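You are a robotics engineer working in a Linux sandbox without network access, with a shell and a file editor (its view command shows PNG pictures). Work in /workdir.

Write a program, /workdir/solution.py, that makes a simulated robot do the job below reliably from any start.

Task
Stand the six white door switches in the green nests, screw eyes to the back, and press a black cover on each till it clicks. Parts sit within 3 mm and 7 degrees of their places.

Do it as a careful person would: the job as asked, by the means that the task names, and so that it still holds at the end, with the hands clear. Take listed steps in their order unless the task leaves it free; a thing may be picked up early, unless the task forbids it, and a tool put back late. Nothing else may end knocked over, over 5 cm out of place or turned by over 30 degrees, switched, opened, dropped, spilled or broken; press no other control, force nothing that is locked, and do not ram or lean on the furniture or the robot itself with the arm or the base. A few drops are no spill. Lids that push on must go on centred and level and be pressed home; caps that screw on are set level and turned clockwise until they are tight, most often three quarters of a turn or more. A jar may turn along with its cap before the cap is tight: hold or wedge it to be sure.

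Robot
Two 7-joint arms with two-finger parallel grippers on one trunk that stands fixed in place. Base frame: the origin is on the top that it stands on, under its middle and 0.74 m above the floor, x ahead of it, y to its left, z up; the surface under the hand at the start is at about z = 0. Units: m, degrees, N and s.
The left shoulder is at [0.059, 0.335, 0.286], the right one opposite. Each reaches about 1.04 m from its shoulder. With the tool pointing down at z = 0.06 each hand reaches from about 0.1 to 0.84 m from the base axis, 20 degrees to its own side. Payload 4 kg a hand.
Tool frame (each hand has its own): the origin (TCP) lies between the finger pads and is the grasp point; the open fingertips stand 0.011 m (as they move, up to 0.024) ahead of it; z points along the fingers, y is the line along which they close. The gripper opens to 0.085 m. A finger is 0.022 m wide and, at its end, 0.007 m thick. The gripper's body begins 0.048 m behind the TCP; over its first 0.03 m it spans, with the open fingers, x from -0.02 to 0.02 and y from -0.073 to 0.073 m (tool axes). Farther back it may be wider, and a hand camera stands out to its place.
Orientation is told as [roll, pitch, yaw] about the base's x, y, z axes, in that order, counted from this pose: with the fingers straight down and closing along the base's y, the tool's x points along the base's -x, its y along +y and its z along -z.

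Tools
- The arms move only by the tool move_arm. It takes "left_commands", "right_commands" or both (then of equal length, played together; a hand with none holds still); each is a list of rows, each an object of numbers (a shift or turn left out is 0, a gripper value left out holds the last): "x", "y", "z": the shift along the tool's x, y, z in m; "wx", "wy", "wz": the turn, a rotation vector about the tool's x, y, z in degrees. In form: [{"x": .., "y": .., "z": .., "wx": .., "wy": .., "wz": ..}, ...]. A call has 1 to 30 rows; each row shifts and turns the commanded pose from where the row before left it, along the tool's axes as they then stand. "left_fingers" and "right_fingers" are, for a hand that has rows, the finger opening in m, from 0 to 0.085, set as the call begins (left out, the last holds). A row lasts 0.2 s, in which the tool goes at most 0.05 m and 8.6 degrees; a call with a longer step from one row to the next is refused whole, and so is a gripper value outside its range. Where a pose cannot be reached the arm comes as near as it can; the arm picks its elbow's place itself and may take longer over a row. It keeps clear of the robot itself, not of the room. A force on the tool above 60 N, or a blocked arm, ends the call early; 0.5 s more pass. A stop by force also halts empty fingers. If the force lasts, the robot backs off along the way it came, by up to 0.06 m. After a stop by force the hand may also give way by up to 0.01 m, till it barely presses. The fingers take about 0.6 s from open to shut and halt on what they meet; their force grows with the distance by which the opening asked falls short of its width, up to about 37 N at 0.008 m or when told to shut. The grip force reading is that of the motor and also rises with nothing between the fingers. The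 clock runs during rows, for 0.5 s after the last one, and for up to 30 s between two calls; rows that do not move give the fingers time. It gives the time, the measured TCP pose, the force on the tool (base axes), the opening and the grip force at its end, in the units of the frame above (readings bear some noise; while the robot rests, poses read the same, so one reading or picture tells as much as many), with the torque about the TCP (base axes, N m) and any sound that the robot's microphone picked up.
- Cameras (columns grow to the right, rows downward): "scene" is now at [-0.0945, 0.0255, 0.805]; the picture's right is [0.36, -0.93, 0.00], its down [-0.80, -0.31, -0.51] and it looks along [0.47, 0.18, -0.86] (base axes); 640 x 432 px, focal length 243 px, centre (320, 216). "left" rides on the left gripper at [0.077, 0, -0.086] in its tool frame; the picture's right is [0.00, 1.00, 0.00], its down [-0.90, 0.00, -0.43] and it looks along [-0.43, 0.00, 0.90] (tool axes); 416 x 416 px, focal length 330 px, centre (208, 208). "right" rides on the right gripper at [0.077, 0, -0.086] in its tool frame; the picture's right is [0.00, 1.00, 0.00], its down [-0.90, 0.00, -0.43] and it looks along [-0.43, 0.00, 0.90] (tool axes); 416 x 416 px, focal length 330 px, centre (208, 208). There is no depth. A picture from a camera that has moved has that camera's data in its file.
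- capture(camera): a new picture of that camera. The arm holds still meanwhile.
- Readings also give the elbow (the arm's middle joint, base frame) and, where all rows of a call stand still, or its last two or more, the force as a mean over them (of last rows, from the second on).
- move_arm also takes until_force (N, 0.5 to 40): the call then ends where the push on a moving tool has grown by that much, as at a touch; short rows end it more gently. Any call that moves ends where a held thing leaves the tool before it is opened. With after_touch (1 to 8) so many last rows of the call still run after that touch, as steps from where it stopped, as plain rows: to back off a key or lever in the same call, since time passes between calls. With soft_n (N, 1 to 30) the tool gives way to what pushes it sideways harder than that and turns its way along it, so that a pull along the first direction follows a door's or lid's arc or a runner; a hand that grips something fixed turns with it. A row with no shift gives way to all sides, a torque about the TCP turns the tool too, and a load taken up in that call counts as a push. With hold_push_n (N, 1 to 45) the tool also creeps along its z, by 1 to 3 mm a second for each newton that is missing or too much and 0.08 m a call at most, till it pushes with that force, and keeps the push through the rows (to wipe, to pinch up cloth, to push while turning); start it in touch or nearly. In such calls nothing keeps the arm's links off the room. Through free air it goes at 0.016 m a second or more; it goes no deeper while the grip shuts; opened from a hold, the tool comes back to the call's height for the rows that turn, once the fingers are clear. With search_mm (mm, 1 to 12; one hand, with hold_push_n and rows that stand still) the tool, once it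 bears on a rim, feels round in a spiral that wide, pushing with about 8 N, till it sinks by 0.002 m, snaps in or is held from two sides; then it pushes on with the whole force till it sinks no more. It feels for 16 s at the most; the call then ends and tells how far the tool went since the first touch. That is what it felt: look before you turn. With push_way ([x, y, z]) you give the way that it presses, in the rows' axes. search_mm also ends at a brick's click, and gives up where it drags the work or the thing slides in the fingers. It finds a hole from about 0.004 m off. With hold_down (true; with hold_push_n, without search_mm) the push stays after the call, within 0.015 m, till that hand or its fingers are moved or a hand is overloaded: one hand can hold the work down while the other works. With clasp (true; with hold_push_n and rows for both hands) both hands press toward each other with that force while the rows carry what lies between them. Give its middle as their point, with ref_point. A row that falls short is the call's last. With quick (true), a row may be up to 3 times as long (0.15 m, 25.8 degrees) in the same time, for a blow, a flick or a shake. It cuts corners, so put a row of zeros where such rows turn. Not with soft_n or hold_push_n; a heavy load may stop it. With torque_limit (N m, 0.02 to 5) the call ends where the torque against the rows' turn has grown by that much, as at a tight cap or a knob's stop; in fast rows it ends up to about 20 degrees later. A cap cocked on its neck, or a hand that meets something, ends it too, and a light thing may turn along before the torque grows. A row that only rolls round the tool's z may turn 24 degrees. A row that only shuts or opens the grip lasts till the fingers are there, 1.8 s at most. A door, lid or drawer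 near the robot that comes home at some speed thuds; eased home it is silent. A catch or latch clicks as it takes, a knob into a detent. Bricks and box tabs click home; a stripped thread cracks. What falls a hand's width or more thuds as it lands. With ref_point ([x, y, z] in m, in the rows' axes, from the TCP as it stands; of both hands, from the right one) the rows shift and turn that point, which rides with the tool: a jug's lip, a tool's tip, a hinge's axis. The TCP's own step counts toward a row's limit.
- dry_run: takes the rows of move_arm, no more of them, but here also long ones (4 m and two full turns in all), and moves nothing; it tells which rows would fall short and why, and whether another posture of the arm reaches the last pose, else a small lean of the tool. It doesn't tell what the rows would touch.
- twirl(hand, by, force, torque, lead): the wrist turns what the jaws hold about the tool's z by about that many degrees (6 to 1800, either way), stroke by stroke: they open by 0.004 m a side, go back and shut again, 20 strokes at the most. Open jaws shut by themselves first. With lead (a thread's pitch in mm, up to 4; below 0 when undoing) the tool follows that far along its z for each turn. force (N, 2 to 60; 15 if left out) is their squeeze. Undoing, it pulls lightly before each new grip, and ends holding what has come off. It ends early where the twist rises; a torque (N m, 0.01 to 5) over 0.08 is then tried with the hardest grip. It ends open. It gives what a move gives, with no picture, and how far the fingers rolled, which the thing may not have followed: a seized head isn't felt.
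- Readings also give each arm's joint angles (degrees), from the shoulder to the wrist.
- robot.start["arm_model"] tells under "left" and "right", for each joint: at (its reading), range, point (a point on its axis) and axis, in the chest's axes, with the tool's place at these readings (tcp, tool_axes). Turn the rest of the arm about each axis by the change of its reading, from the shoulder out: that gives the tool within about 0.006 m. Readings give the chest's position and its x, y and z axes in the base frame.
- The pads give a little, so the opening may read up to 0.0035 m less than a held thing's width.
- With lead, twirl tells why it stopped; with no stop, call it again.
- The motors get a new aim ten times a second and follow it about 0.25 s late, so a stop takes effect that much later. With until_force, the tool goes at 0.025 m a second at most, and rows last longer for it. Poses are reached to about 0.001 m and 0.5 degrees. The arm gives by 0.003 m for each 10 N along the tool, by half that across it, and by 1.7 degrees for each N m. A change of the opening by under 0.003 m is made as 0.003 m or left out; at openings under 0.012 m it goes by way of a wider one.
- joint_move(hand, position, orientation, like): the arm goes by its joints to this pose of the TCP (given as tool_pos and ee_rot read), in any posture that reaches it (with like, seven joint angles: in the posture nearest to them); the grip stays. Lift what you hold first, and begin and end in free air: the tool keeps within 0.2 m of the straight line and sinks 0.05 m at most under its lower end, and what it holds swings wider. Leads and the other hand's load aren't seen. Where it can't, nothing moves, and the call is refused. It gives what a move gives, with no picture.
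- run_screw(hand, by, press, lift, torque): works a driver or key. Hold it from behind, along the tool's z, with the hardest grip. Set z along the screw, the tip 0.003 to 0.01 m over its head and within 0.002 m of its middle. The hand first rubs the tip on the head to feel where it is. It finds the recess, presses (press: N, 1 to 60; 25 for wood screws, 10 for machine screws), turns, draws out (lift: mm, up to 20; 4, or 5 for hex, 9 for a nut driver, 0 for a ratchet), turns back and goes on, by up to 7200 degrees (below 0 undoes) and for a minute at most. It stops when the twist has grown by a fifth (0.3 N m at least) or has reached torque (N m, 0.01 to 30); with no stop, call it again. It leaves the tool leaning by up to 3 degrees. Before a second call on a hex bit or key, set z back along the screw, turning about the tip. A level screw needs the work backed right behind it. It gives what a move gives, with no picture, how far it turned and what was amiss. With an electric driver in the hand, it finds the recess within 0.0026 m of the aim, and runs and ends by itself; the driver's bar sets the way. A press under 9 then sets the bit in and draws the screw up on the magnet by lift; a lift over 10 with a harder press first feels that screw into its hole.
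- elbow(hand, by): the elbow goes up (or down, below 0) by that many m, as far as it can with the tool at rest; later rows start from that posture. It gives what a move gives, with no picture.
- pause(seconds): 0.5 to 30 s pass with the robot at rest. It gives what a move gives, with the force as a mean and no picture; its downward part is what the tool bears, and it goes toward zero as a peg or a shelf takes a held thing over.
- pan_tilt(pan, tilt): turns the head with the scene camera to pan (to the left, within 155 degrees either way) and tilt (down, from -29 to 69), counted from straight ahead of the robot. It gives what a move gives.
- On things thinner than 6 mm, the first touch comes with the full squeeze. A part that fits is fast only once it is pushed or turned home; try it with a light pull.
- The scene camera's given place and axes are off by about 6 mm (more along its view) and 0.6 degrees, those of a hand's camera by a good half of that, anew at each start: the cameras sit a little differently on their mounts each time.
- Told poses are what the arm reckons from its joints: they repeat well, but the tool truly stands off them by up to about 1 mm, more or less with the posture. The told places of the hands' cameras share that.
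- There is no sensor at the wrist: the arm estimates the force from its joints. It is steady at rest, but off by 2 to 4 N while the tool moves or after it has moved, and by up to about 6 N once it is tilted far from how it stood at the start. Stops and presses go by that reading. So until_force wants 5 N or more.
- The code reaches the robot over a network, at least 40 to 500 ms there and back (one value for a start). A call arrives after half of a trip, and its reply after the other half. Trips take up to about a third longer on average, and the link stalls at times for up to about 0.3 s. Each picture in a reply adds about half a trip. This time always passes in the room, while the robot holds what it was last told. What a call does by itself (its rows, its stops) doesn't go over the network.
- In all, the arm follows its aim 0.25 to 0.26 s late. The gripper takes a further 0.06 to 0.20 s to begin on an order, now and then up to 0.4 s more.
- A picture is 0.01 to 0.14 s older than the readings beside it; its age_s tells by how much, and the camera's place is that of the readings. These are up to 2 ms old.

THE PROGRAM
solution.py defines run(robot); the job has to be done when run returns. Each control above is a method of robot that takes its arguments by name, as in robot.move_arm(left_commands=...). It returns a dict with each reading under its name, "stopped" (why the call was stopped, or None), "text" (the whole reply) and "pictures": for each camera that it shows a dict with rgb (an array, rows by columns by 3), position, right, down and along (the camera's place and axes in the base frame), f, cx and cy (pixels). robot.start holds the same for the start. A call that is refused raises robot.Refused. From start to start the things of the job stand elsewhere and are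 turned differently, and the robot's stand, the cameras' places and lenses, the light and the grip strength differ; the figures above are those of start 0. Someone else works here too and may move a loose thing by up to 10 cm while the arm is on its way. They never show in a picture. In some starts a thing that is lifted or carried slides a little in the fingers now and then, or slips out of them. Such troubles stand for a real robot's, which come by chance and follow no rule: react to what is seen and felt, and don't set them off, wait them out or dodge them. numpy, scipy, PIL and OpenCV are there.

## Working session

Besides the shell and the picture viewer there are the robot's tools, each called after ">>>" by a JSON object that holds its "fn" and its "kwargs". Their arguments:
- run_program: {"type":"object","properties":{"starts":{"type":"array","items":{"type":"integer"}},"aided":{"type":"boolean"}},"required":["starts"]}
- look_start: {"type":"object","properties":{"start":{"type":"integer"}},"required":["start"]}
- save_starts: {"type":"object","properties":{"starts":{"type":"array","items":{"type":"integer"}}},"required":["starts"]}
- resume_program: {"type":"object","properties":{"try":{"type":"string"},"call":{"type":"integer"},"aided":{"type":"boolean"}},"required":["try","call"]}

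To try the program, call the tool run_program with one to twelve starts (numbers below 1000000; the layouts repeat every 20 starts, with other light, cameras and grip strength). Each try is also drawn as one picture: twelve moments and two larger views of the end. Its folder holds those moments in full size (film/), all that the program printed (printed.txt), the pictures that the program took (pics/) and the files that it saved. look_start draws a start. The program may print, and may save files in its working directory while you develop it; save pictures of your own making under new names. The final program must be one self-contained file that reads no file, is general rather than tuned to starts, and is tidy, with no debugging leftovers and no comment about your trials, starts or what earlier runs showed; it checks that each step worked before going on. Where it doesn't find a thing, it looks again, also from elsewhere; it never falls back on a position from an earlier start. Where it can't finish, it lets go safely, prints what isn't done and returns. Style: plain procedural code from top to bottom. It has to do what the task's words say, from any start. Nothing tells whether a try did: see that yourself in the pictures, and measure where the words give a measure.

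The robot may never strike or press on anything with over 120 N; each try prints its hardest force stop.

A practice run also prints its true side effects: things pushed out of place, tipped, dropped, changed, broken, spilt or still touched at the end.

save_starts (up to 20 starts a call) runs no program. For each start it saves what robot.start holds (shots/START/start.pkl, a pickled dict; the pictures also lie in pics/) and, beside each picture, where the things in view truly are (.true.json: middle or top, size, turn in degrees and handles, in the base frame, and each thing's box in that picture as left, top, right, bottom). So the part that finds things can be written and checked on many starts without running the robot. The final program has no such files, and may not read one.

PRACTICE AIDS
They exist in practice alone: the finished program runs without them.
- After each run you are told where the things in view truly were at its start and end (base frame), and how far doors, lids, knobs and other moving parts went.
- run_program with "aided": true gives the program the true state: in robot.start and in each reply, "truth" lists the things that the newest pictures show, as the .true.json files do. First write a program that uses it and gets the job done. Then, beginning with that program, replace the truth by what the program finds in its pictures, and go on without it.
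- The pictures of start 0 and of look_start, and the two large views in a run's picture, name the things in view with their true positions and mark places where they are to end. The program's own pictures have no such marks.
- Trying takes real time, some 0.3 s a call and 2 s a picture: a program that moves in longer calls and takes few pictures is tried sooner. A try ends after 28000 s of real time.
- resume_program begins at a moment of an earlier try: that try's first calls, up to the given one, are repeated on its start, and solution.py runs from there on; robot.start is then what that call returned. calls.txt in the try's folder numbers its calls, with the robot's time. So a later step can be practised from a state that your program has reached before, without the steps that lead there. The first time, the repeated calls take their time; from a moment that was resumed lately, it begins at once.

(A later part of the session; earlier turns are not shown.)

```bash
cd /workdir; mkdir -p v; python3 -c "
import json,pickle,cv2,numpy as np
for i in range(20):
    s=pickle.load(open(f'shots/{i}/start.pkl','rb'))
    d=json.load(open(f'shots/{i}/pics/000_scene.true.json'))
    print(i,s['left_tool_pos'],s['left_ee_rot'],s['right_tool_pos'],s['right_ee_rot'],s['head pan, tilt'],s['chest position'],s['pictures']['scene']['position'],s['pictures']['scene']['f'],s['pictures']['right']['f'],s['pictures']['left']['f'])
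    for t in d['things']:
        if 'plunger' not in t['name']: print('    ',t['name'][:11],t['centre'],t.get('yaw'),t.get('tilt'),t.get('size'))
    if i==0:
        for c in ['scene','right','left']:
            im=s['pictures'][c]['rgb'][...,::-1]
            cv2.imwrite(f'v/s0_{c}.png',cv2.resize(im,None,fx=2.5,fy=2.5,interpolation=cv2.INTER_CUBIC))
"
```

```text
0 [0.4957, 0.566, 0.257] [0.0, 0.0, 0.1] [0.376, -0.0126, 0.26] [0.0, 0.0, 0.0] [21.3, 59.4] [-0.0001, -0.0, 0.286] [-0.0945  0.0255  0.805 ] 242.9 329.8 329.8
     white door  [0.242, -0.011, 0.008] 13.0 43 [0.045, 0.018, 0.028]
     white door  [0.242, -0.076, 0.008] 1.0 43 [0.045, 0.018, 0.028]
     white door  [0.322, -0.013, 0.008] -20.0 43 [0.045, 0.018, 0.028]
     white door  [0.322, -0.076, 0.008] -4.0 43 [0.045, 0.018, 0.028]
     white door  [0.402, -0.013, 0.008] -20.0 43 [0.045, 0.018, 0.028]
     white door  [0.402, -0.076, 0.008] 7.0 43 [0.045, 0.018, 0.028]
     black switc [0.402, 0.386, 0.008] -137.0 0 [0.05, 0.022, 0.015]
     black switc [0.221, 0.388, 0.008] 145.0 0 [0.05, 0.022, 0.015]
     black switc [0.32, 0.422, 0.008] 117.0 0 [0.05, 0.022, 0.015]
     black switc [0.381, 0.287, 0.008] 33.0 0 [0.05, 0.022, 0.015]
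     black switc [0.211, 0.242, 0.008] -86.0 0 [0.05, 0.022, 0.015]
     black switc [0.149, 0.305, 0.008] 71.0 0 [0.05, 0.022, 0.015]
1 [0.4398, 0.4481, 0.2521] [0.1, -0.1, 0.1] [0.3734, -0.0447, 0.3223] [-0.1, -0.1, 0.0] [29.9, 65.6] [-0.0, -0.0001, 0.2857] [-0.1059  0.0311  0.7979] 297.2 329.8 329.8
     white door  [0.242, -0.011, 0.008] 13.0 43 [0.045, 0.018, 0.028]
     white door  [0.242, -0.076, 0.008] 1.0 43 [0.045, 0.018, 0.028]
     white door  [0.322, -0.013, 0.008] -20.0 43 [0.045, 0.018, 0.028]
     white door  [0.322, -0.076, 0.008] -4.0 43 [0.045, 0.018, 0.028]
     white door  [0.402, -0.013, 0.008] -20.0 43 [0.045, 0.018, 0.028]
     white door  [0.402, -0.076, 0.008] 7.0 43 [0.045, 0.018, 0.028]
     black switc [0.275, 0.261, 0.008] -97.0 0 [0.05, 0.022, 0.015]
     black switc [0.32, 0.405, 0.008] 114.0 0 [0.05, 0.022, 0.015]
     black switc [0.206, 0.056, 0.008] 179.0 0 [0.05, 0.022, 0.015]
     black switc [0.347, 0.25, 0.008] 107.0 0 [0.05, 0.022, 0.015]
     black switc [0.459, 0.373, 0.008] -164.0 0 [0.05, 0.022, 0.015]
     black switc [0.177, 0.183, 0.008] -77.0 0 [0.05, 0.022, 0.015]
     fifth cover [0.472, 0.377, 0.018] None None None
     second cove [0.326, 0.392, 0.018] None None None
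2 [0.4759, 0.6192, 0.2973] [0.0, 0.0, 0.0] [0.3756, 0.0147, 0.3007] [0.0, 0.0, 0.0] [36.5, 65.7] [0.0, 0.0, 0.2857] [-0.11    0.0371  0.7978] 331.9 329.8 329.8
     white door  [0.242, 0.089, 0.008] 13.0 43 [0.045, 0.018, 0.028]
     white door  [0.242, 0.024, 0.008] 1.0 43 [0.045, 0.018, 0.028]
     white door  [0.322, 0.087, 0.008] -20.0 43 [0.045, 0.018, 0.028]
     white door  [0.322, 0.024, 0.008] -4.0 43 [0.045, 0.018, 0.028]
     white door  [0.402, 0.087, 0.008] -20.0 43 [0.045, 0.018, 0.028]
     white door  [0.402, 0.024, 0.008] 7.0 43 [0.045, 0.018, 0.028]
     black switc [0.169, 0.223, 0.008] 145.0 0 [0.05, 0.022, 0.015]
     black switc [0.378, 0.465, 0.008] -55.0 0 [0.05, 0.022, 0.015]
     black switc [0.198, 0.346, 0.008] 37.0 0 [0.05, 0.022, 0.015]
     black switc [0.329, 0.401, 0.008] 167.0 0 [0.05, 0.022, 0.015]
     black switc [0.28, 0.483, 0.008] 29.0 0 [0.05, 0.022, 0.015]
     steel sprin [0.333, -0.105, 0.007] -90.0 0 [0.008, 0.008, 0.014]
3 [0.3883, 0.3804, 0.322] [0.1, 0.0, 0.1] [0.3733, -0.0451, 0.2881] [0.0, -0.1, 0.0] [32.4, 68.8] [-0.0002, -0.0, 0.2858] [-0.111   0.0311  0.7945] 294.4 329.8 329.8
     white door  [0.192, -0.061, 0.008] 13.0 43 [0.045, 0.018, 0.028]
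     white door  [0.192, -0.126, 0.008] 1.0 43 [0.045, 0.018, 0.028]
     white door  [0.272, -0.063, 0.008] -20.0 43 [0.045, 0.018, 0.028]
     white door  [0.272, -0.126, 0.008] -4.0 43 [0.045, 0.018, 0.028]
     white door  [0.352, -0.063, 0.008] -20.0 43 [0.045, 0.018, 0.028]
     white door  [0.352, -0.126, 0.008] 7.0 43 [0.045, 0.018, 0.028]
     black switc [0.223, 0.21, 0.008] -23.0 0 [0.05, 0.022, 0.015]
     black switc [0.237, 0.304, 0.008] 2.0 0 [0.05, 0.022, 0.015]
     black switc [0.331, 0.258, 0.008] -168.0 0 [0.05, 0.022, 0.015]
     black switc [0.055, 0.196, 0.008] -137.0 0 [0.05, 0.022, 0.015]
     black switc [0.327, 0.318, 0.008] -94.0 0 [0.05, 0.022, 0.015]
     black switc [0.172, 0.294, 0.008] 90.0 0 [0.05, 0.022, 0.015]
4 [0.3751, 0.5026, 0.3552] [0.0, 0.0, 0.0] [0.3742, 0.0396, 0.2676] [0.0, -0.1, 0.0] [25.7, 62.6] [-0.0002, 0.0002, 0.2859] [-0.1002  0.0287  0.8012] 257.7 329.8 329.8
     white door  [0.242, 0.089, 0.008] 13.0 43 [0.045, 0.018, 0.028]
     white door  [0.242, 0.024, 0.008] 1.0 43 [0.045, 0.018, 0.028]
     white door  [0.322, 0.087, 0.008] -20.0 43 [0.045, 0.018, 0.028]
     white door  [0.322, 0.024, 0.008] -4.0 43 [0.045, 0.018, 0.028]
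     white door  [0.402, 0.087, 0.008] -20.0 43 [0.045, 0.018, 0.028]
     white door  [0.402, 0.024, 0.008] 7.0 43 [0.045, 0.018, 0.028]
     black switc [0.191, 0.154, 0.008] 144.0 0 [0.05, 0.022, 0.015]
     black switc [0.214, 0.238, 0.008] -45.0 0 [0.05, 0.022, 0.015]
     black switc [0.266, 0.458, 0.008] 35.0 0 [0.05, 0.022, 0.015]
     black switc [0.336, 0.354, 0.008] -23.0 0 [0.05, 0.022, 0.015]
     black switc [0.141, 0.221, 0.008] -118.0 0 [0.05, 0.022, 0.015]
     steel sprin [0.333, -0.105, 0.007] -90.0 0 [0.008, 0.008, 0.014]
5 [0.4633, 0.5196, 0.2813] [0.0, 0.0, 0.0] [0.3754, 0.0273, 0.2914] [0.0, 0.0, 0.0] [40.6, 68.8] [-0.0001, -0.0, 0.2858] [-0.1159  0.0377  0.7945] 274.6 329.8 329.8
     white door  [0.242, -0.011, 0.008] 13.0 43 [0.045, 0.018, 0.028]
     white door  [0.242, -0.076, 0.008] 1.0 43 [0.045, 0.018, 0.028]
     white door  [0.322, -0.013, 0.008] -20.0 43 [0.045, 0.018, 0.028]
     white door  [0.322, -0.076, 0.008] -4.0 43 [0.045, 0.018, 0.028]
     white door  [0.402, -0.013, 0.008] -20.0 43 [0.045, 0.018, 0.028]
     white door  [0.402, -0.076, 0.008] 7.0 43 [0.045, 0.018, 0.028]
     black switc [0.286, 0.333, 0.008] 71.0 0 [0.05, 0.022, 0.015]
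     black switc [0.163, 0.014, 0.008] 44.0 0 [0.05, 0.022, 0.015]
     black switc [0.152, 0.34, 0.008] -144.0 0 [0.05, 0.022, 0.015]
     black switc [0.15, 0.09, 0.008] -92.0 0 [0.05, 0.022, 0.015]
     black switc [0.394, 0.336, 0.008] 123.0 0 [0.05, 0.022, 0.015]
     leaflet [0.571, 0.16, 0.133] -88.0 0 [0.42, 0.193, 0.265]
6 [0.3784, 0.509, 0.3546] [0.0, -0.1, 0.0] [0.3746, 0.0383, 0.3304] [-0.1, 0.0, 0.0] [42.0, 60.7] [-0.0002, -0.0, 0.2857] [-0.1089  0.046   0.8035] 282.9 329.8 329.8
     white door  [0.242, 0.039, 0.008] 13.0 43 [0.045, 0.018, 0.028]
     white door  [0.242, -0.026, 0.008] 1.0 43 [0.045, 0.018, 0.028]
     white door  [0.322, 0.037, 0.008] -20.0 43 [0.045, 0.018, 0.028]
     white door  [0.322, -0.026, 0.008] -4.0 43 [0.045, 0.018, 0.028]
     white door  [0.402, 0.037, 0.008] -20.0 43 [0.045, 0.018, 0.028]
     white door  [0.402, -0.026, 0.008] 7.0 43 [0.045, 0.018, 0.028]
     black switc [0.146, 0.114, 0.008] -179.0 0 [0.05, 0.022, 0.015]
     black switc [0.226, 0.304, 0.008] -145.0 0 [0.05, 0.022, 0.015]
     black switc [0.145, 0.242, 0.008] 156.0 0 [0.05, 0.022, 0.015]
     black switc [0.462, 0.435, 0.008] -33.0 0 [0.05, 0.022, 0.015]
     black switc [0.39, 0.421, 0.008] -39.0 0 [0.05, 0.022, 0.015]
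     black switc [0.155, 0.355, 0.008] 57.0 0 [0.05, 0.022, 0.015]
7 [0.482, 0.251, 0.3157] [0.0, 0.0, 0.1] [0.4473, -0.1077, 0.2802] [0.0, 0.0, 0.0] [7.9, 65.5] [0.0, -0.0001, 0.2859] [-0.0981  0.0085  0.798 ] 316.0 329.8 329.8
     white door  [0.192, -0.061, 0.008] 13.0 43 [0.045, 0.018, 0.028]
     white door  [0.192, -0.126, 0.008] 1.0 43 [0.045, 0.018, 0.028]
     white door  [0.272, -0.063, 0.008] -20.0 43 [0.045, 0.018, 0.028]
     white door  [0.272, -0.126, 0.008] -4.0 43 [0.045, 0.018, 0.028]
     white door  [0.352, -0.063, 0.008] -20.0 43 [0.045, 0.018, 0.028]
     white door  [0.352, -0.126, 0.008] 7.0 43 [0.045, 0.018, 0.028]
     black switc [0.28, 0.205, 0.008] 105.0 0 [0.05, 0.022, 0.015]
     black switc [0.173, 0.174, 0.008] -109.0 0 [0.05, 0.022, 0.015]
     black switc [-0.001, 0.218, 0.008] 144.0 0 [0.05, 0.022, 0.015]
     black switc [0.13, 0.091, 0.008] -106.0 0 [0.05, 0.022, 0.015]
     black switc [0.293, 0.326, 0.008] 122.0 0 [0.05, 0.022, 0.015]
     black switc [0.109, 0.188, 0.008] 177.0 0 [0.05, 0.022, 0.015]
     leaflet [0.541, 0.142, 0.133] -78.0 0 [0.42, 0.193, 0.265]
     yellow slid [0.338, -0.29, 0.008] -100.0 0 [0.015, 0.015, 0.016]
8 [0.4391, 0.6106, 0.2641] [0.0, -0.1, 0.0] [0.374, 0.0419, 0.3314] [0.0, 0.0, 0.0] [40.5, 60.9] [-0.0, -0.0001, 0.2858] [-0.1078  0.0445  0.8032] 329.6 329.8 329.8
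     white door  [0.242, 0.089, 0.008] 13.0 43 [0.045, 0.018, 0.028]
     white door  [0.242, 0.024, 0.008] 1.0 43 [0.045, 0.018, 0.028]
     white door  [0.322, 0.087, 0.008] -20.0 43 [0.045, 0.018, 0.028]
     white door  [0.322, 0.024, 0.008] -4.0 43 [0.045, 0.018, 0.028]
     white door  [0.402, 0.087, 0.008] -20.0 43 [0.045, 0.018, 0.028]
     white door  [0.402, 0.024, 0.008] 7.0 43 [0.045, 0.018, 0.028]
     black switc [0.163, 0.272, 0.008] -24.0 0 [0.05, 0.022, 0.015]
     black switc [0.484, 0.474, 0.008] -146.0 0 [0.05, 0.022, 0.015]
     black switc [0.207, 0.216, 0.008] 9.0 0 [0.05, 0.022, 0.015]
     black switc [0.378, 0.388, 0.008] -88.0 0 [0.05, 0.022, 0.015]
     second cove [0.496, 0.482, 0.018] None None None
     leaflet [0.467, 0.86, 0.133] -90.0 0 [0.42, 0.193, 0.265]
9 [0.4082, 0.2112, 0.2722] [0.0, 0.0, 0.0] [0.495, -0.2251, 0.283] [0.1, 0.0, 0.0] [4.9, 62.1] [-0.0001, 0.0, 0.2859] [-0.0932  0.0057  0.8018] 314.7 329.8 329.8
     white door  [0.242, -0.061, 0.008] 13.0 43 [0.045, 0.018, 0.028]
     white door  [0.242, -0.126, 0.008] 1.0 43 [0.045, 0.018, 0.028]
     white door  [0.322, -0.063, 0.008] -20.0 43 [0.045, 0.018, 0.028]
     white door  [0.322, -0.126, 0.008] -4.0 43 [0.045, 0.018, 0.028]
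     white door  [0.402, -0.063, 0.008] -20.0 43 [0.045, 0.018, 0.028]
     white door  [0.402, -0.126, 0.008] 7.0 43 [0.045, 0.018, 0.028]
     black switc [0.217, 0.011, 0.008] 68.0 0 [0.05, 0.022, 0.015]
     black switc [0.297, 0.261, 0.008] 0.0 0 [0.05, 0.022, 0.015]
     black switc [0.137, 0.029, 0.008] 120.0 0 [0.05, 0.022, 0.015]
     black switc [0.166, 0.158, 0.008] -64.0 0 [0.05, 0.022, 0.015]
     black switc [0.126, 0.253, 0.008] -43.0 0 [0.05, 0.022, 0.015]
     black switc [0.212, 0.09, 0.008] 175.0 0 [0.05, 0.022, 0.015]
     leaflet [0.537, -0.43, 0.133] -90.0 0 [0.42, 0.193, 0.265]
     leaflet [0.565, 0.036, 0.133] -86.0 0 [0.42, 0.193, 0.265]
     yellow slid [0.388, -0.29, 0.008] -100.0 0 [0.015, 0.015, 0.016]
10 [0.4571, 0.3984, 0.3556] [0.0, -0.2, 0.1] [0.4563, -0.0558, 0.2541] [0.0, 0.0, 0.2] [18.8, 68.8] [0.0, -0.0001, 0.2858] [-0.1044  0.0189  0.7929] 321.2 329.8 329.8
     white door  [0.192, -0.061, 0.008] 13.0 43 [0.045, 0.018, 0.028]
     white door  [0.192, -0.126, 0.008] 1.0 43 [0.045, 0.018, 0.028]
     white door  [0.272, -0.063, 0.008] -20.0 43 [0.045, 0.018, 0.028]
     white door  [0.272, -0.126, 0.008] -4.0 43 [0.045, 0.018, 0.028]
     white door  [0.352, -0.063, 0.008] -20.0 43 [0.045, 0.018, 0.028]
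     white door  [0.352, -0.126, 0.008] 7.0 43 [0.045, 0.018, 0.028]
     black switc [0.014, 0.16, 0.008] -26.0 0 [0.05, 0.022, 0.015]
     black switc [0.152, 0.179, 0.008] -99.0 0 [0.05, 0.022, 0.015]
     black switc [0.273, 0.303, 0.008] 5.0 0 [0.05, 0.022, 0.015]
     black switc [0.422, 0.336, 0.008] -94.0 0 [0.05, 0.022, 0.015]
     black switc [0.238, 0.225, 0.008] 115.0 0 [0.05, 0.022, 0.015]
     black switc [0.105, 0.08, 0.008] -55.0 0 [0.05, 0.022, 0.015]
     leaflet [0.539, 0.068, 0.133] -100.0 0 [0.42, 0.193, 0.265]
     fourth cove [0.423, 0.349, 0.018] None None None
11 [0.4492, 0.4521, 0.263] [0.1, 0.0, 0.0] [0.3761, 0.0097, 0.3218] [-0.1, 0.0, 0.0] [10.0, 60.6] [0.0003, -0.0, 0.2857] [-0.0922  0.012   0.8035] 268.8 329.8 329.8
     white door  [0.242, -0.011, 0.008] 13.0 43 [0.045, 0.018, 0.028]
     white door  [0.242, -0.076, 0.008] 1.0 43 [0.045, 0.018, 0.028]
     white door  [0.322, -0.013, 0.008] -20.0 43 [0.045, 0.018, 0.028]
     white door  [0.322, -0.076, 0.008] -4.0 43 [0.045, 0.018, 0.028]
     white door  [0.402, -0.013, 0.008] -20.0 43 [0.045, 0.018, 0.028]
     white door  [0.402, -0.076, 0.008] 7.0 43 [0.045, 0.018, 0.028]
     black switc [0.381, 0.391, 0.008] -171.0 0 [0.05, 0.022, 0.015]
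     black switc [0.366, 0.278, 0.008] -1.0 0 [0.05, 0.022, 0.015]
     black switc [0.536, 0.383, 0.008] -130.0 0 [0.05, 0.022, 0.015]
     black switc [0.277, 0.283, 0.008] 171.0 0 [0.05, 0.022, 0.015]
     black switc [0.288, 0.396, 0.008] 157.0 0 [0.05, 0.022, 0.015]
     black switc [0.215, 0.106, 0.008] 111.0 0 [0.05, 0.022, 0.015]
     first cover [0.394, 0.393, 0.018] None None None
     third cover [0.545, 0.394, 0.018] None None None
12 [0.4952, 0.3974, 0.2713] [0.0, 0.0, 0.0] [0.4538, -0.0742, 0.3394] [0.1, 0.0, 0.0] [17.2, 62.8] [0.0, 0.0, 0.2859] [-0.097   0.0196  0.8009] 242.7 329.8 329.8
     white door  [0.192, -0.061, 0.008] 13.0 43 [0.045, 0.018, 0.028]
     white door  [0.192, -0.126, 0.008] 1.0 43 [0.045, 0.018, 0.028]
     white door  [0.272, -0.063, 0.008] -20.0 43 [0.045, 0.018, 0.028]
     white door  [0.272, -0.126, 0.008] -4.0 43 [0.045, 0.018, 0.028]
     white door  [0.352, -0.063, 0.008] -20.0 43 [0.045, 0.018, 0.028]
     white door  [0.352, -0.126, 0.008] 7.0 43 [0.045, 0.018, 0.028]
     black switc [0.086, 0.202, 0.008] 8.0 0 [0.05, 0.022, 0.015]
     black switc [0.345, 0.342, 0.008] 38.0 0 [0.05, 0.022, 0.015]
     black switc [0.205, 0.303, 0.008] 0.0 0 [0.05, 0.022, 0.015]
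     black switc [0.475, 0.308, 0.008] -56.0 0 [0.05, 0.022, 0.015]
     black switc [0.127, 0.124, 0.008] 61.0 0 [0.05, 0.022, 0.015]
     black switc [0.308, 0.195, 0.008] 105.0 0 [0.05, 0.022, 0.015]
     fourth cove [0.467, 0.319, 0.018] None None None
     leaflet [0.508, 0.044, 0.133] -87.0 0 [0.42, 0.193, 0.265]
13 [0.4788, 0.406, 0.3197] [0.0, -0.1, 0.0] [0.3748, -0.0283, 0.2997] [0.0, 0.0, 0.1] [16.3, 61.8] [-0.0001, 0.0, 0.2857] [-0.0954  0.0189  0.8022] 263.3 329.8 329.8
     white door  [0.242, -0.011, 0.008] 13.0 43 [0.045, 0.018, 0.028]
     white door  [0.242, -0.076, 0.008] 1.0 43 [0.045, 0.018, 0.028]
     white door  [0.322, -0.013, 0.008] -20.0 43 [0.045, 0.018, 0.028]
     white door  [0.322, -0.076, 0.008] -4.0 43 [0.045, 0.018, 0.028]
     white door  [0.402, -0.013, 0.008] -20.0 43 [0.045, 0.018, 0.028]
     white door  [0.402, -0.076, 0.008] 7.0 43 [0.045, 0.018, 0.028]
     black switc [0.204, 0.113, 0.008] 19.0 0 [0.05, 0.022, 0.015]
     black switc [0.347, 0.267, 0.008] -67.0 0 [0.05, 0.022, 0.015]
     black switc [0.188, 0.294, 0.008] 157.0 0 [0.05, 0.022, 0.015]
     black switc [0.32, 0.336, 0.008] -161.0 0 [0.05, 0.022, 0.015]
     black switc [0.431, 0.329, 0.008] 148.0 0 [0.05, 0.022, 0.015]
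     black switc [0.407, 0.225, 0.008] 101.0 0 [0.05, 0.022, 0.015]
14 [0.4819, 0.4011, 0.2874] [0.0, 0.0, 0.0] [0.5366, -0.0873, 0.2731] [0.1, 0.0, 0.0] [20.0, 54.5] [0.0001, 0.0, 0.2859] [-0.0885  0.0261  0.8114] 268.0 329.8 329.8
     white door  [0.242, -0.061, 0.008] 13.0 43 [0.045, 0.018, 0.028]
     white door  [0.242, -0.126, 0.008] 1.0 43 [0.045, 0.018, 0.028]
     white door  [0.322, -0.063, 0.008] -20.0 43 [0.045, 0.018, 0.028]
     white door  [0.322, -0.126, 0.008] -4.0 43 [0.045, 0.018, 0.028]
     white door  [0.402, -0.063, 0.008] -20.0 43 [0.045, 0.018, 0.028]
     white door  [0.402, -0.126, 0.008] 7.0 43 [0.045, 0.018, 0.028]
     black switc [0.318, 0.254, 0.008] 121.0 0 [0.05, 0.022, 0.015]
     black switc [0.185, 0.182, 0.008] -37.0 0 [0.05, 0.022, 0.015]
     black switc [0.418, 0.181, 0.008] -65.0 0 [0.05, 0.022, 0.015]
     black switc [0.404, 0.339, 0.008] 103.0 0 [0.05, 0.022, 0.015]
     black switc [0.424, 0.107, 0.008] -91.0 0 [0.05, 0.022, 0.015]
     black switc [0.188, 0.034, 0.008] -71.0 0 [0.05, 0.022, 0.015]
     leaflet [0.568, 0.111, 0.133] -94.0 0 [0.42, 0.193, 0.265]
     fourth cove [0.407, 0.325, 0.018] None None None
     third cover [0.412, 0.194, 0.018] None None None
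     yellow slid [0.388, -0.29, 0.008] -100.0 0 [0.015, 0.015, 0.016]
15 [0.4583, 0.428, 0.256] [0.0, 0.0, 0.0] [0.3688, -0.0733, 0.3349] [0.0, 0.1, 0.0] [29.5, 66.9] [-0.0001, 0.0001, 0.2858] [-0.1073  0.0298  0.7965] 278.2 329.8 329.8
     white door  [0.242, -0.011, 0.008] 13.0 43 [0.045, 0.018, 0.028]
     white door  [0.242, -0.076, 0.008] 1.0 43 [0.045, 0.018, 0.028]
     white door  [0.322, -0.013, 0.008] -20.0 43 [0.045, 0.018, 0.028]
     white door  [0.322, -0.076, 0.008] -4.0 43 [0.045, 0.018, 0.028]
     white door  [0.402, -0.013, 0.008] -20.0 43 [0.045, 0.018, 0.028]
     white door  [0.402, -0.076, 0.008] 7.0 43 [0.045, 0.018, 0.028]
     black switc [0.13, 0.251, 0.008] -178.0 0 [0.05, 0.022, 0.015]
     black switc [0.271, 0.33, 0.008] -9.0 0 [0.05, 0.022, 0.015]
     black switc [0.166, 0.089, 0.008] -120.0 0 [0.05, 0.022, 0.015]
     black switc [0.427, 0.097, 0.008] -87.0 0 [0.05, 0.022, 0.015]
     black switc [0.225, 0.251, 0.008] -157.0 0 [0.05, 0.022, 0.015]
     black switc [0.164, 0.167, 0.008] -9.0 0 [0.05, 0.022, 0.015]
16 [0.4795, 0.332, 0.3535] [-0.1, -0.1, 0.1] [0.4515, -0.0891, 0.2694] [0.0, 0.0, 0.0] [4.1, 66.8] [0.0002, 0.0001, 0.2857] [-0.0994  0.0042  0.7966] 261.4 329.8 329.8
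     white door  [0.242, -0.061, 0.008] 13.0 43 [0.045, 0.018, 0.028]
     white door  [0.242, -0.126, 0.008] 1.0 43 [0.045, 0.018, 0.028]
     white door  [0.322, -0.063, 0.008] -20.0 43 [0.045, 0.018, 0.028]
     white door  [0.322, -0.126, 0.008] -4.0 43 [0.045, 0.018, 0.028]
     white door  [0.402, -0.063, 0.008] -20.0 43 [0.045, 0.018, 0.028]
     white door  [0.402, -0.126, 0.008] 7.0 43 [0.045, 0.018, 0.028]
     black switc [0.087, 0.096, 0.008] -26.0 0 [0.05, 0.022, 0.015]
     black switc [0.309, 0.291, 0.008] 25.0 0 [0.05, 0.022, 0.015]
     black switc [0.174, 0.129, 0.008] 89.0 0 [0.05, 0.022, 0.015]
     black switc [0.357, 0.345, 0.008] 177.0 0 [0.05, 0.022, 0.015]
     black switc [0.359, 0.238, 0.008] 168.0 0 [0.05, 0.022, 0.015]
     black switc [0.137, 0.217, 0.008] -163.0 0 [0.05, 0.022, 0.015]
     leaflet [0.595, 0.054, 0.133] -83.0 0 [0.42, 0.193, 0.265]
     steel sprin [0.333, -0.255, 0.007] -90.0 0 [0.008, 0.008, 0.014]
17 [0.3962, 0.4673, 0.3459] [0.0, 0.0, 0.0] [0.3721, 0.0534, 0.2939] [0.0, 0.0, -0.1] [11.2, 66.7] [0.0001, 0.0001, 0.2857] [-0.1003  0.0118  0.7966] 270.5 329.8 329.8
     white door  [0.192, -0.011, 0.008] 13.0 43 [0.045, 0.018, 0.028]
     white door  [0.192, -0.076, 0.008] 1.0 43 [0.045, 0.018, 0.028]
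     white door  [0.272, -0.013, 0.008] -20.0 43 [0.045, 0.018, 0.028]
     white door  [0.272, -0.076, 0.008] -4.0 43 [0.045, 0.018, 0.028]
     white door  [0.352, -0.013, 0.008] -20.0 43 [0.045, 0.018, 0.028]
     white door  [0.352, -0.076, 0.008] 7.0 43 [0.045, 0.018, 0.028]
     black switc [0.159, 0.356, 0.008] -66.0 0 [0.05, 0.022, 0.015]
     black switc [0.216, 0.261, 0.008] 136.0 0 [0.05, 0.022, 0.015]
     black switc [0.129, 0.13, 0.008] -154.0 0 [0.05, 0.022, 0.015]
     black switc [0.098, 0.206, 0.008] -7.0 0 [0.05, 0.022, 0.015]
     black switc [0.321, 0.277, 0.008] -15.0 0 [0.05, 0.022, 0.015]
     black switc [0.37, 0.413, 0.008] -131.0 0 [0.05, 0.022, 0.015]
     leaflet [0.493, 0.073, 0.133] -90.0 0 [0.42, 0.193, 0.265]
18 [0.4659, 0.5906, 0.2656] [0.0, 0.0, 0.0] [0.3759, -0.0069, 0.3435] [0.0, 0.0, 0.0] [17.1, 62.3] [0.0001, -0.0001, 0.2858] [-0.0963  0.0195  0.8016] 253.4 329.8 329.8
     white door  [0.242, -0.011, 0.008] 13.0 43 [0.045, 0.018, 0.028]
     white door  [0.242, -0.076, 0.008] 1.0 43 [0.045, 0.018, 0.028]
     white door  [0.322, -0.013, 0.008] -20.0 43 [0.045, 0.018, 0.028]
     white door  [0.322, -0.076, 0.008] -4.0 43 [0.045, 0.018, 0.028]
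     white door  [0.402, -0.013, 0.008] -20.0 43 [0.045, 0.018, 0.028]
     white door  [0.402, -0.076, 0.008] 7.0 43 [0.045, 0.018, 0.028]
     black switc [0.173, 0.243, 0.008] -61.0 0 [0.05, 0.022, 0.015]
     black switc [0.186, 0.056, 0.008] -35.0 0 [0.05, 0.022, 0.015]
     black switc [0.157, 0.313, 0.008] -44.0 0 [0.05, 0.022, 0.015]
     black switc [0.429, 0.391, 0.008] -19.0 0 [0.05, 0.022, 0.015]
     black switc [0.213, 0.405, 0.008] 73.0 0 [0.05, 0.022, 0.015]
     black switc [0.363, 0.331, 0.008] 172.0 0 [0.05, 0.022, 0.015]
     leaflet [0.466, 0.76, 0.133] -90.0 0 [0.42, 0.193, 0.265]
     fourth cove [0.416, 0.396, 0.018] None None None
19 [0.3973, 0.3716, 0.3083] [0.0, -0.1, 0.1] [0.3758, 0.0123, 0.2566] [0.0, 0.0, 0.1] [4.3, 64.7] [0.0, -0.0001, 0.2857] [-0.0966  0.0047  0.7989] 320.0 329.8 329.8
     white door  [0.242, -0.011, 0.008] 13.0 43 [0.045, 0.018, 0.028]
     white door  [0.242, -0.076, 0.008] 1.0 43 [0.045, 0.018, 0.028]
     white door  [0.322, -0.013, 0.008] -20.0 43 [0.045, 0.018, 0.028]
     white door  [0.322, -0.076, 0.008] -4.0 43 [0.045, 0.018, 0.028]
     white door  [0.402, -0.013, 0.008] -20.0 43 [0.045, 0.018, 0.028]
     white door  [0.402, -0.076, 0.008] 7.0 43 [0.045, 0.018, 0.028]
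     black switc [0.431, 0.25, 0.008] -156.0 0 [0.05, 0.022, 0.015]
     black switc [0.351, 0.309, 0.008] 1.0 0 [0.05, 0.022, 0.015]
     black switc [0.239, 0.246, 0.008] -20.0 0 [0.05, 0.022, 0.015]
     black switc [0.357, 0.396, 0.008] 17.0 0 [0.05, 0.022, 0.015]
     black switc [0.109, 0.226, 0.008] -103.0 0 [0.05, 0.022, 0.015]
     black switc [0.521, 0.372, 0.008] 92.0 0 [0.05, 0.022, 0.015]
```

View /workdir/v/s0_scene.png

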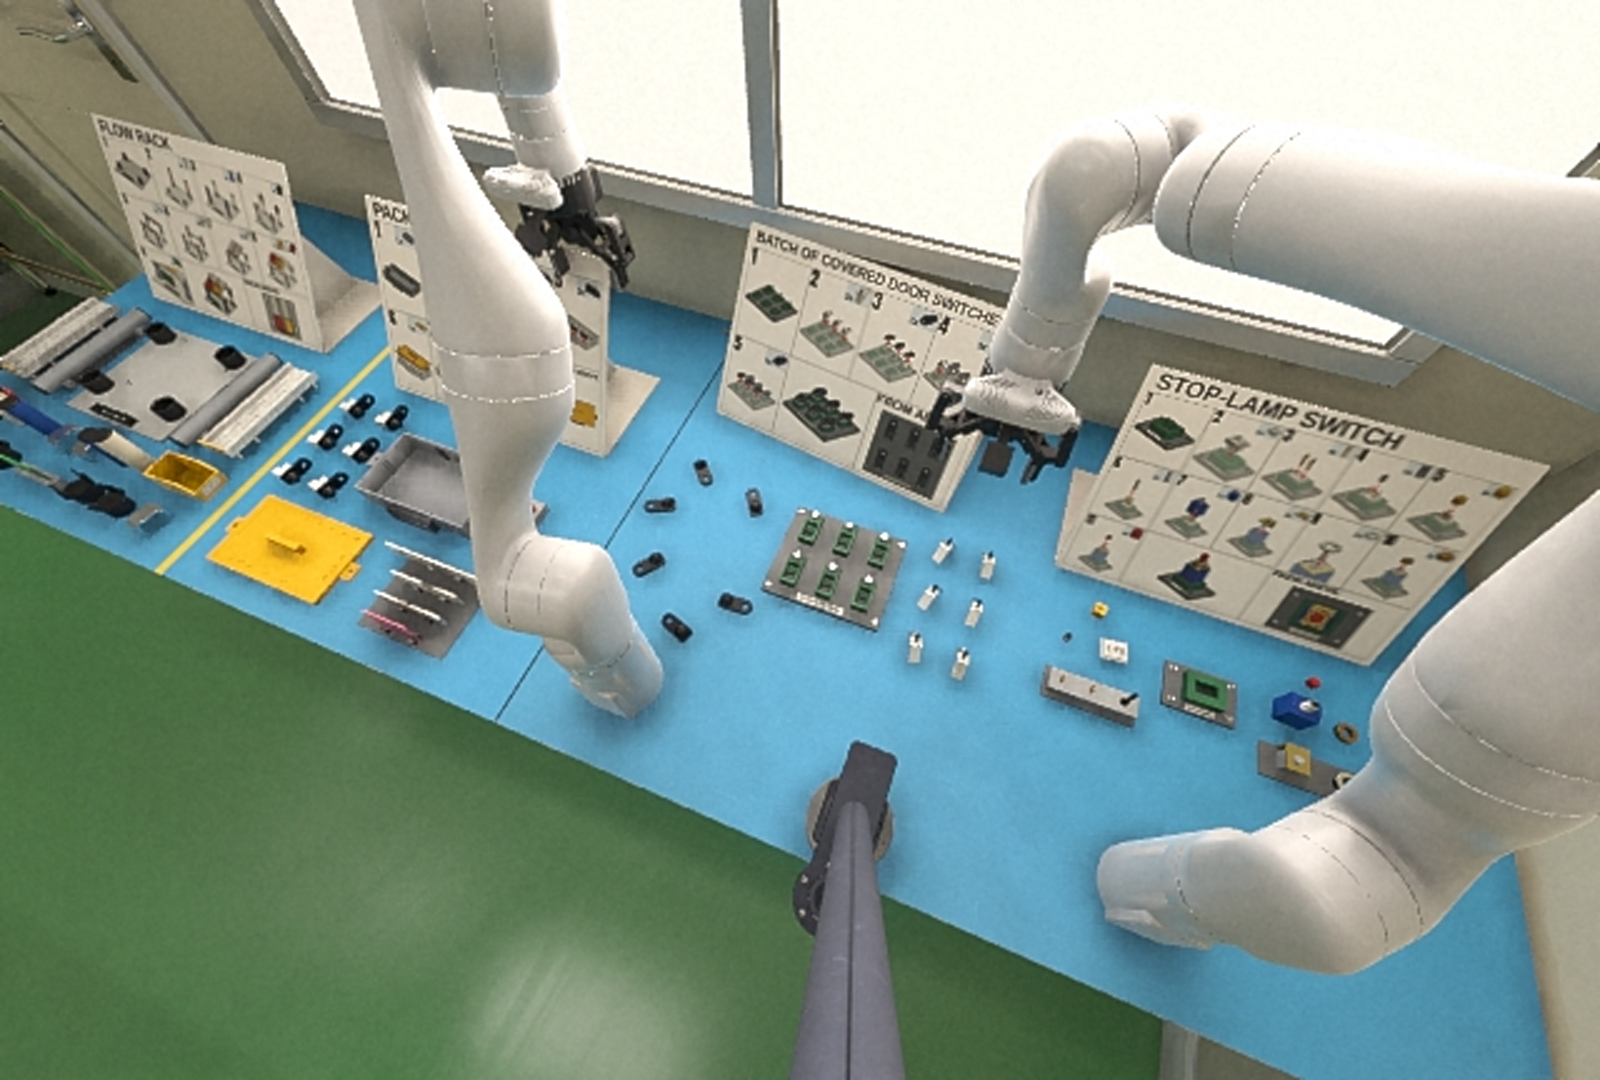

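View /workdir/v/s0_right.png

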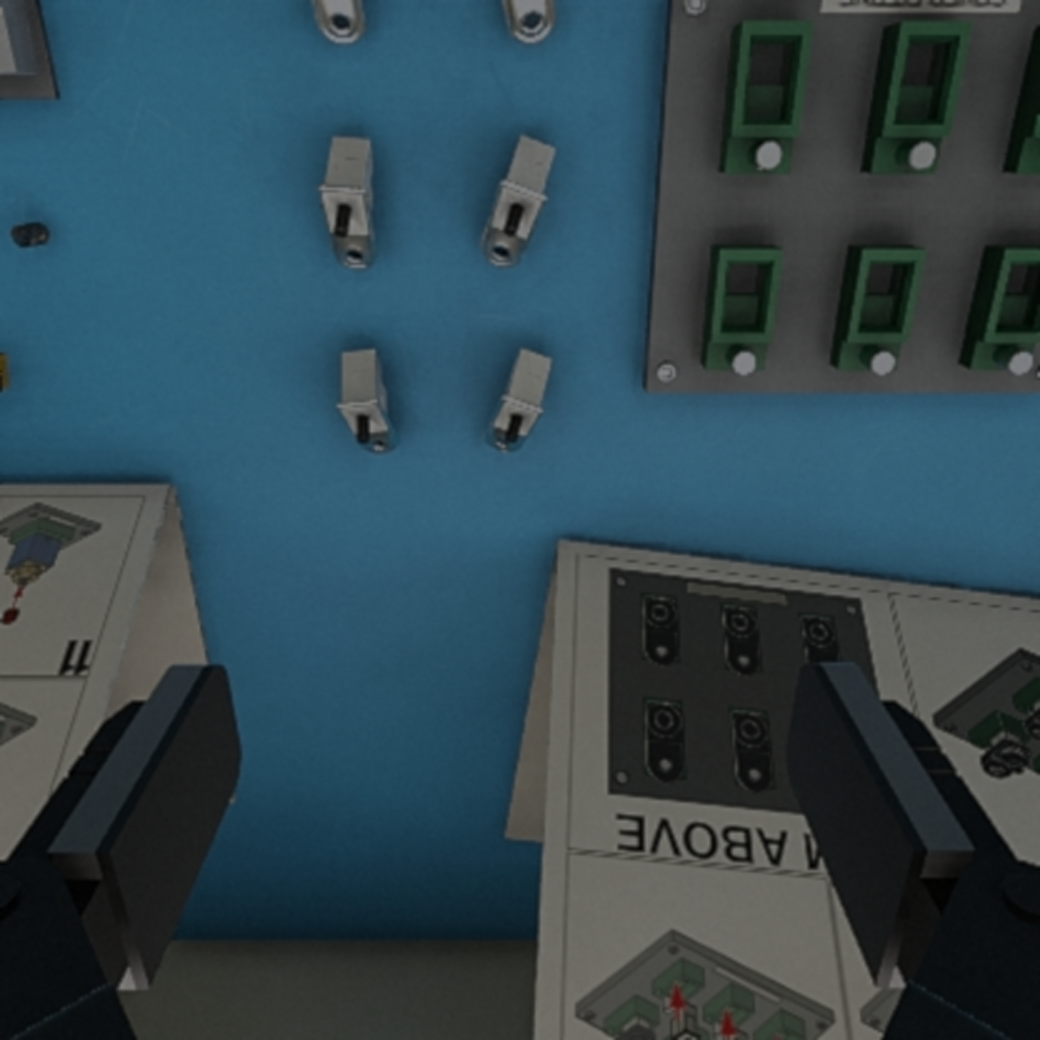

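```bash
cd /workdir; python3 -c "
import json,pickle,cv2,numpy as np
ims=[]
for i in range(20):
    s=pickle.load(open(f'shots/{i}/start.pkl','rb'))
    im=s['pictures']['scene']['rgb'][...,::-1].copy()
    cv2.putText(im,str(i),(5,25),0,1,(0,0,255),2)
    ims.append(im)
for k in range(0,20,9):
    sub=ims[k:k+9]
    while len(sub)<9: sub.append(np.zeros_like(ims[0]))
    cv2.imwrite(f'v/sheet{k//9}.png',np.vstack([np.hstack(sub[r*3:r*3+3]) for r in range(3)]))
"
```

```text
(no output)
```

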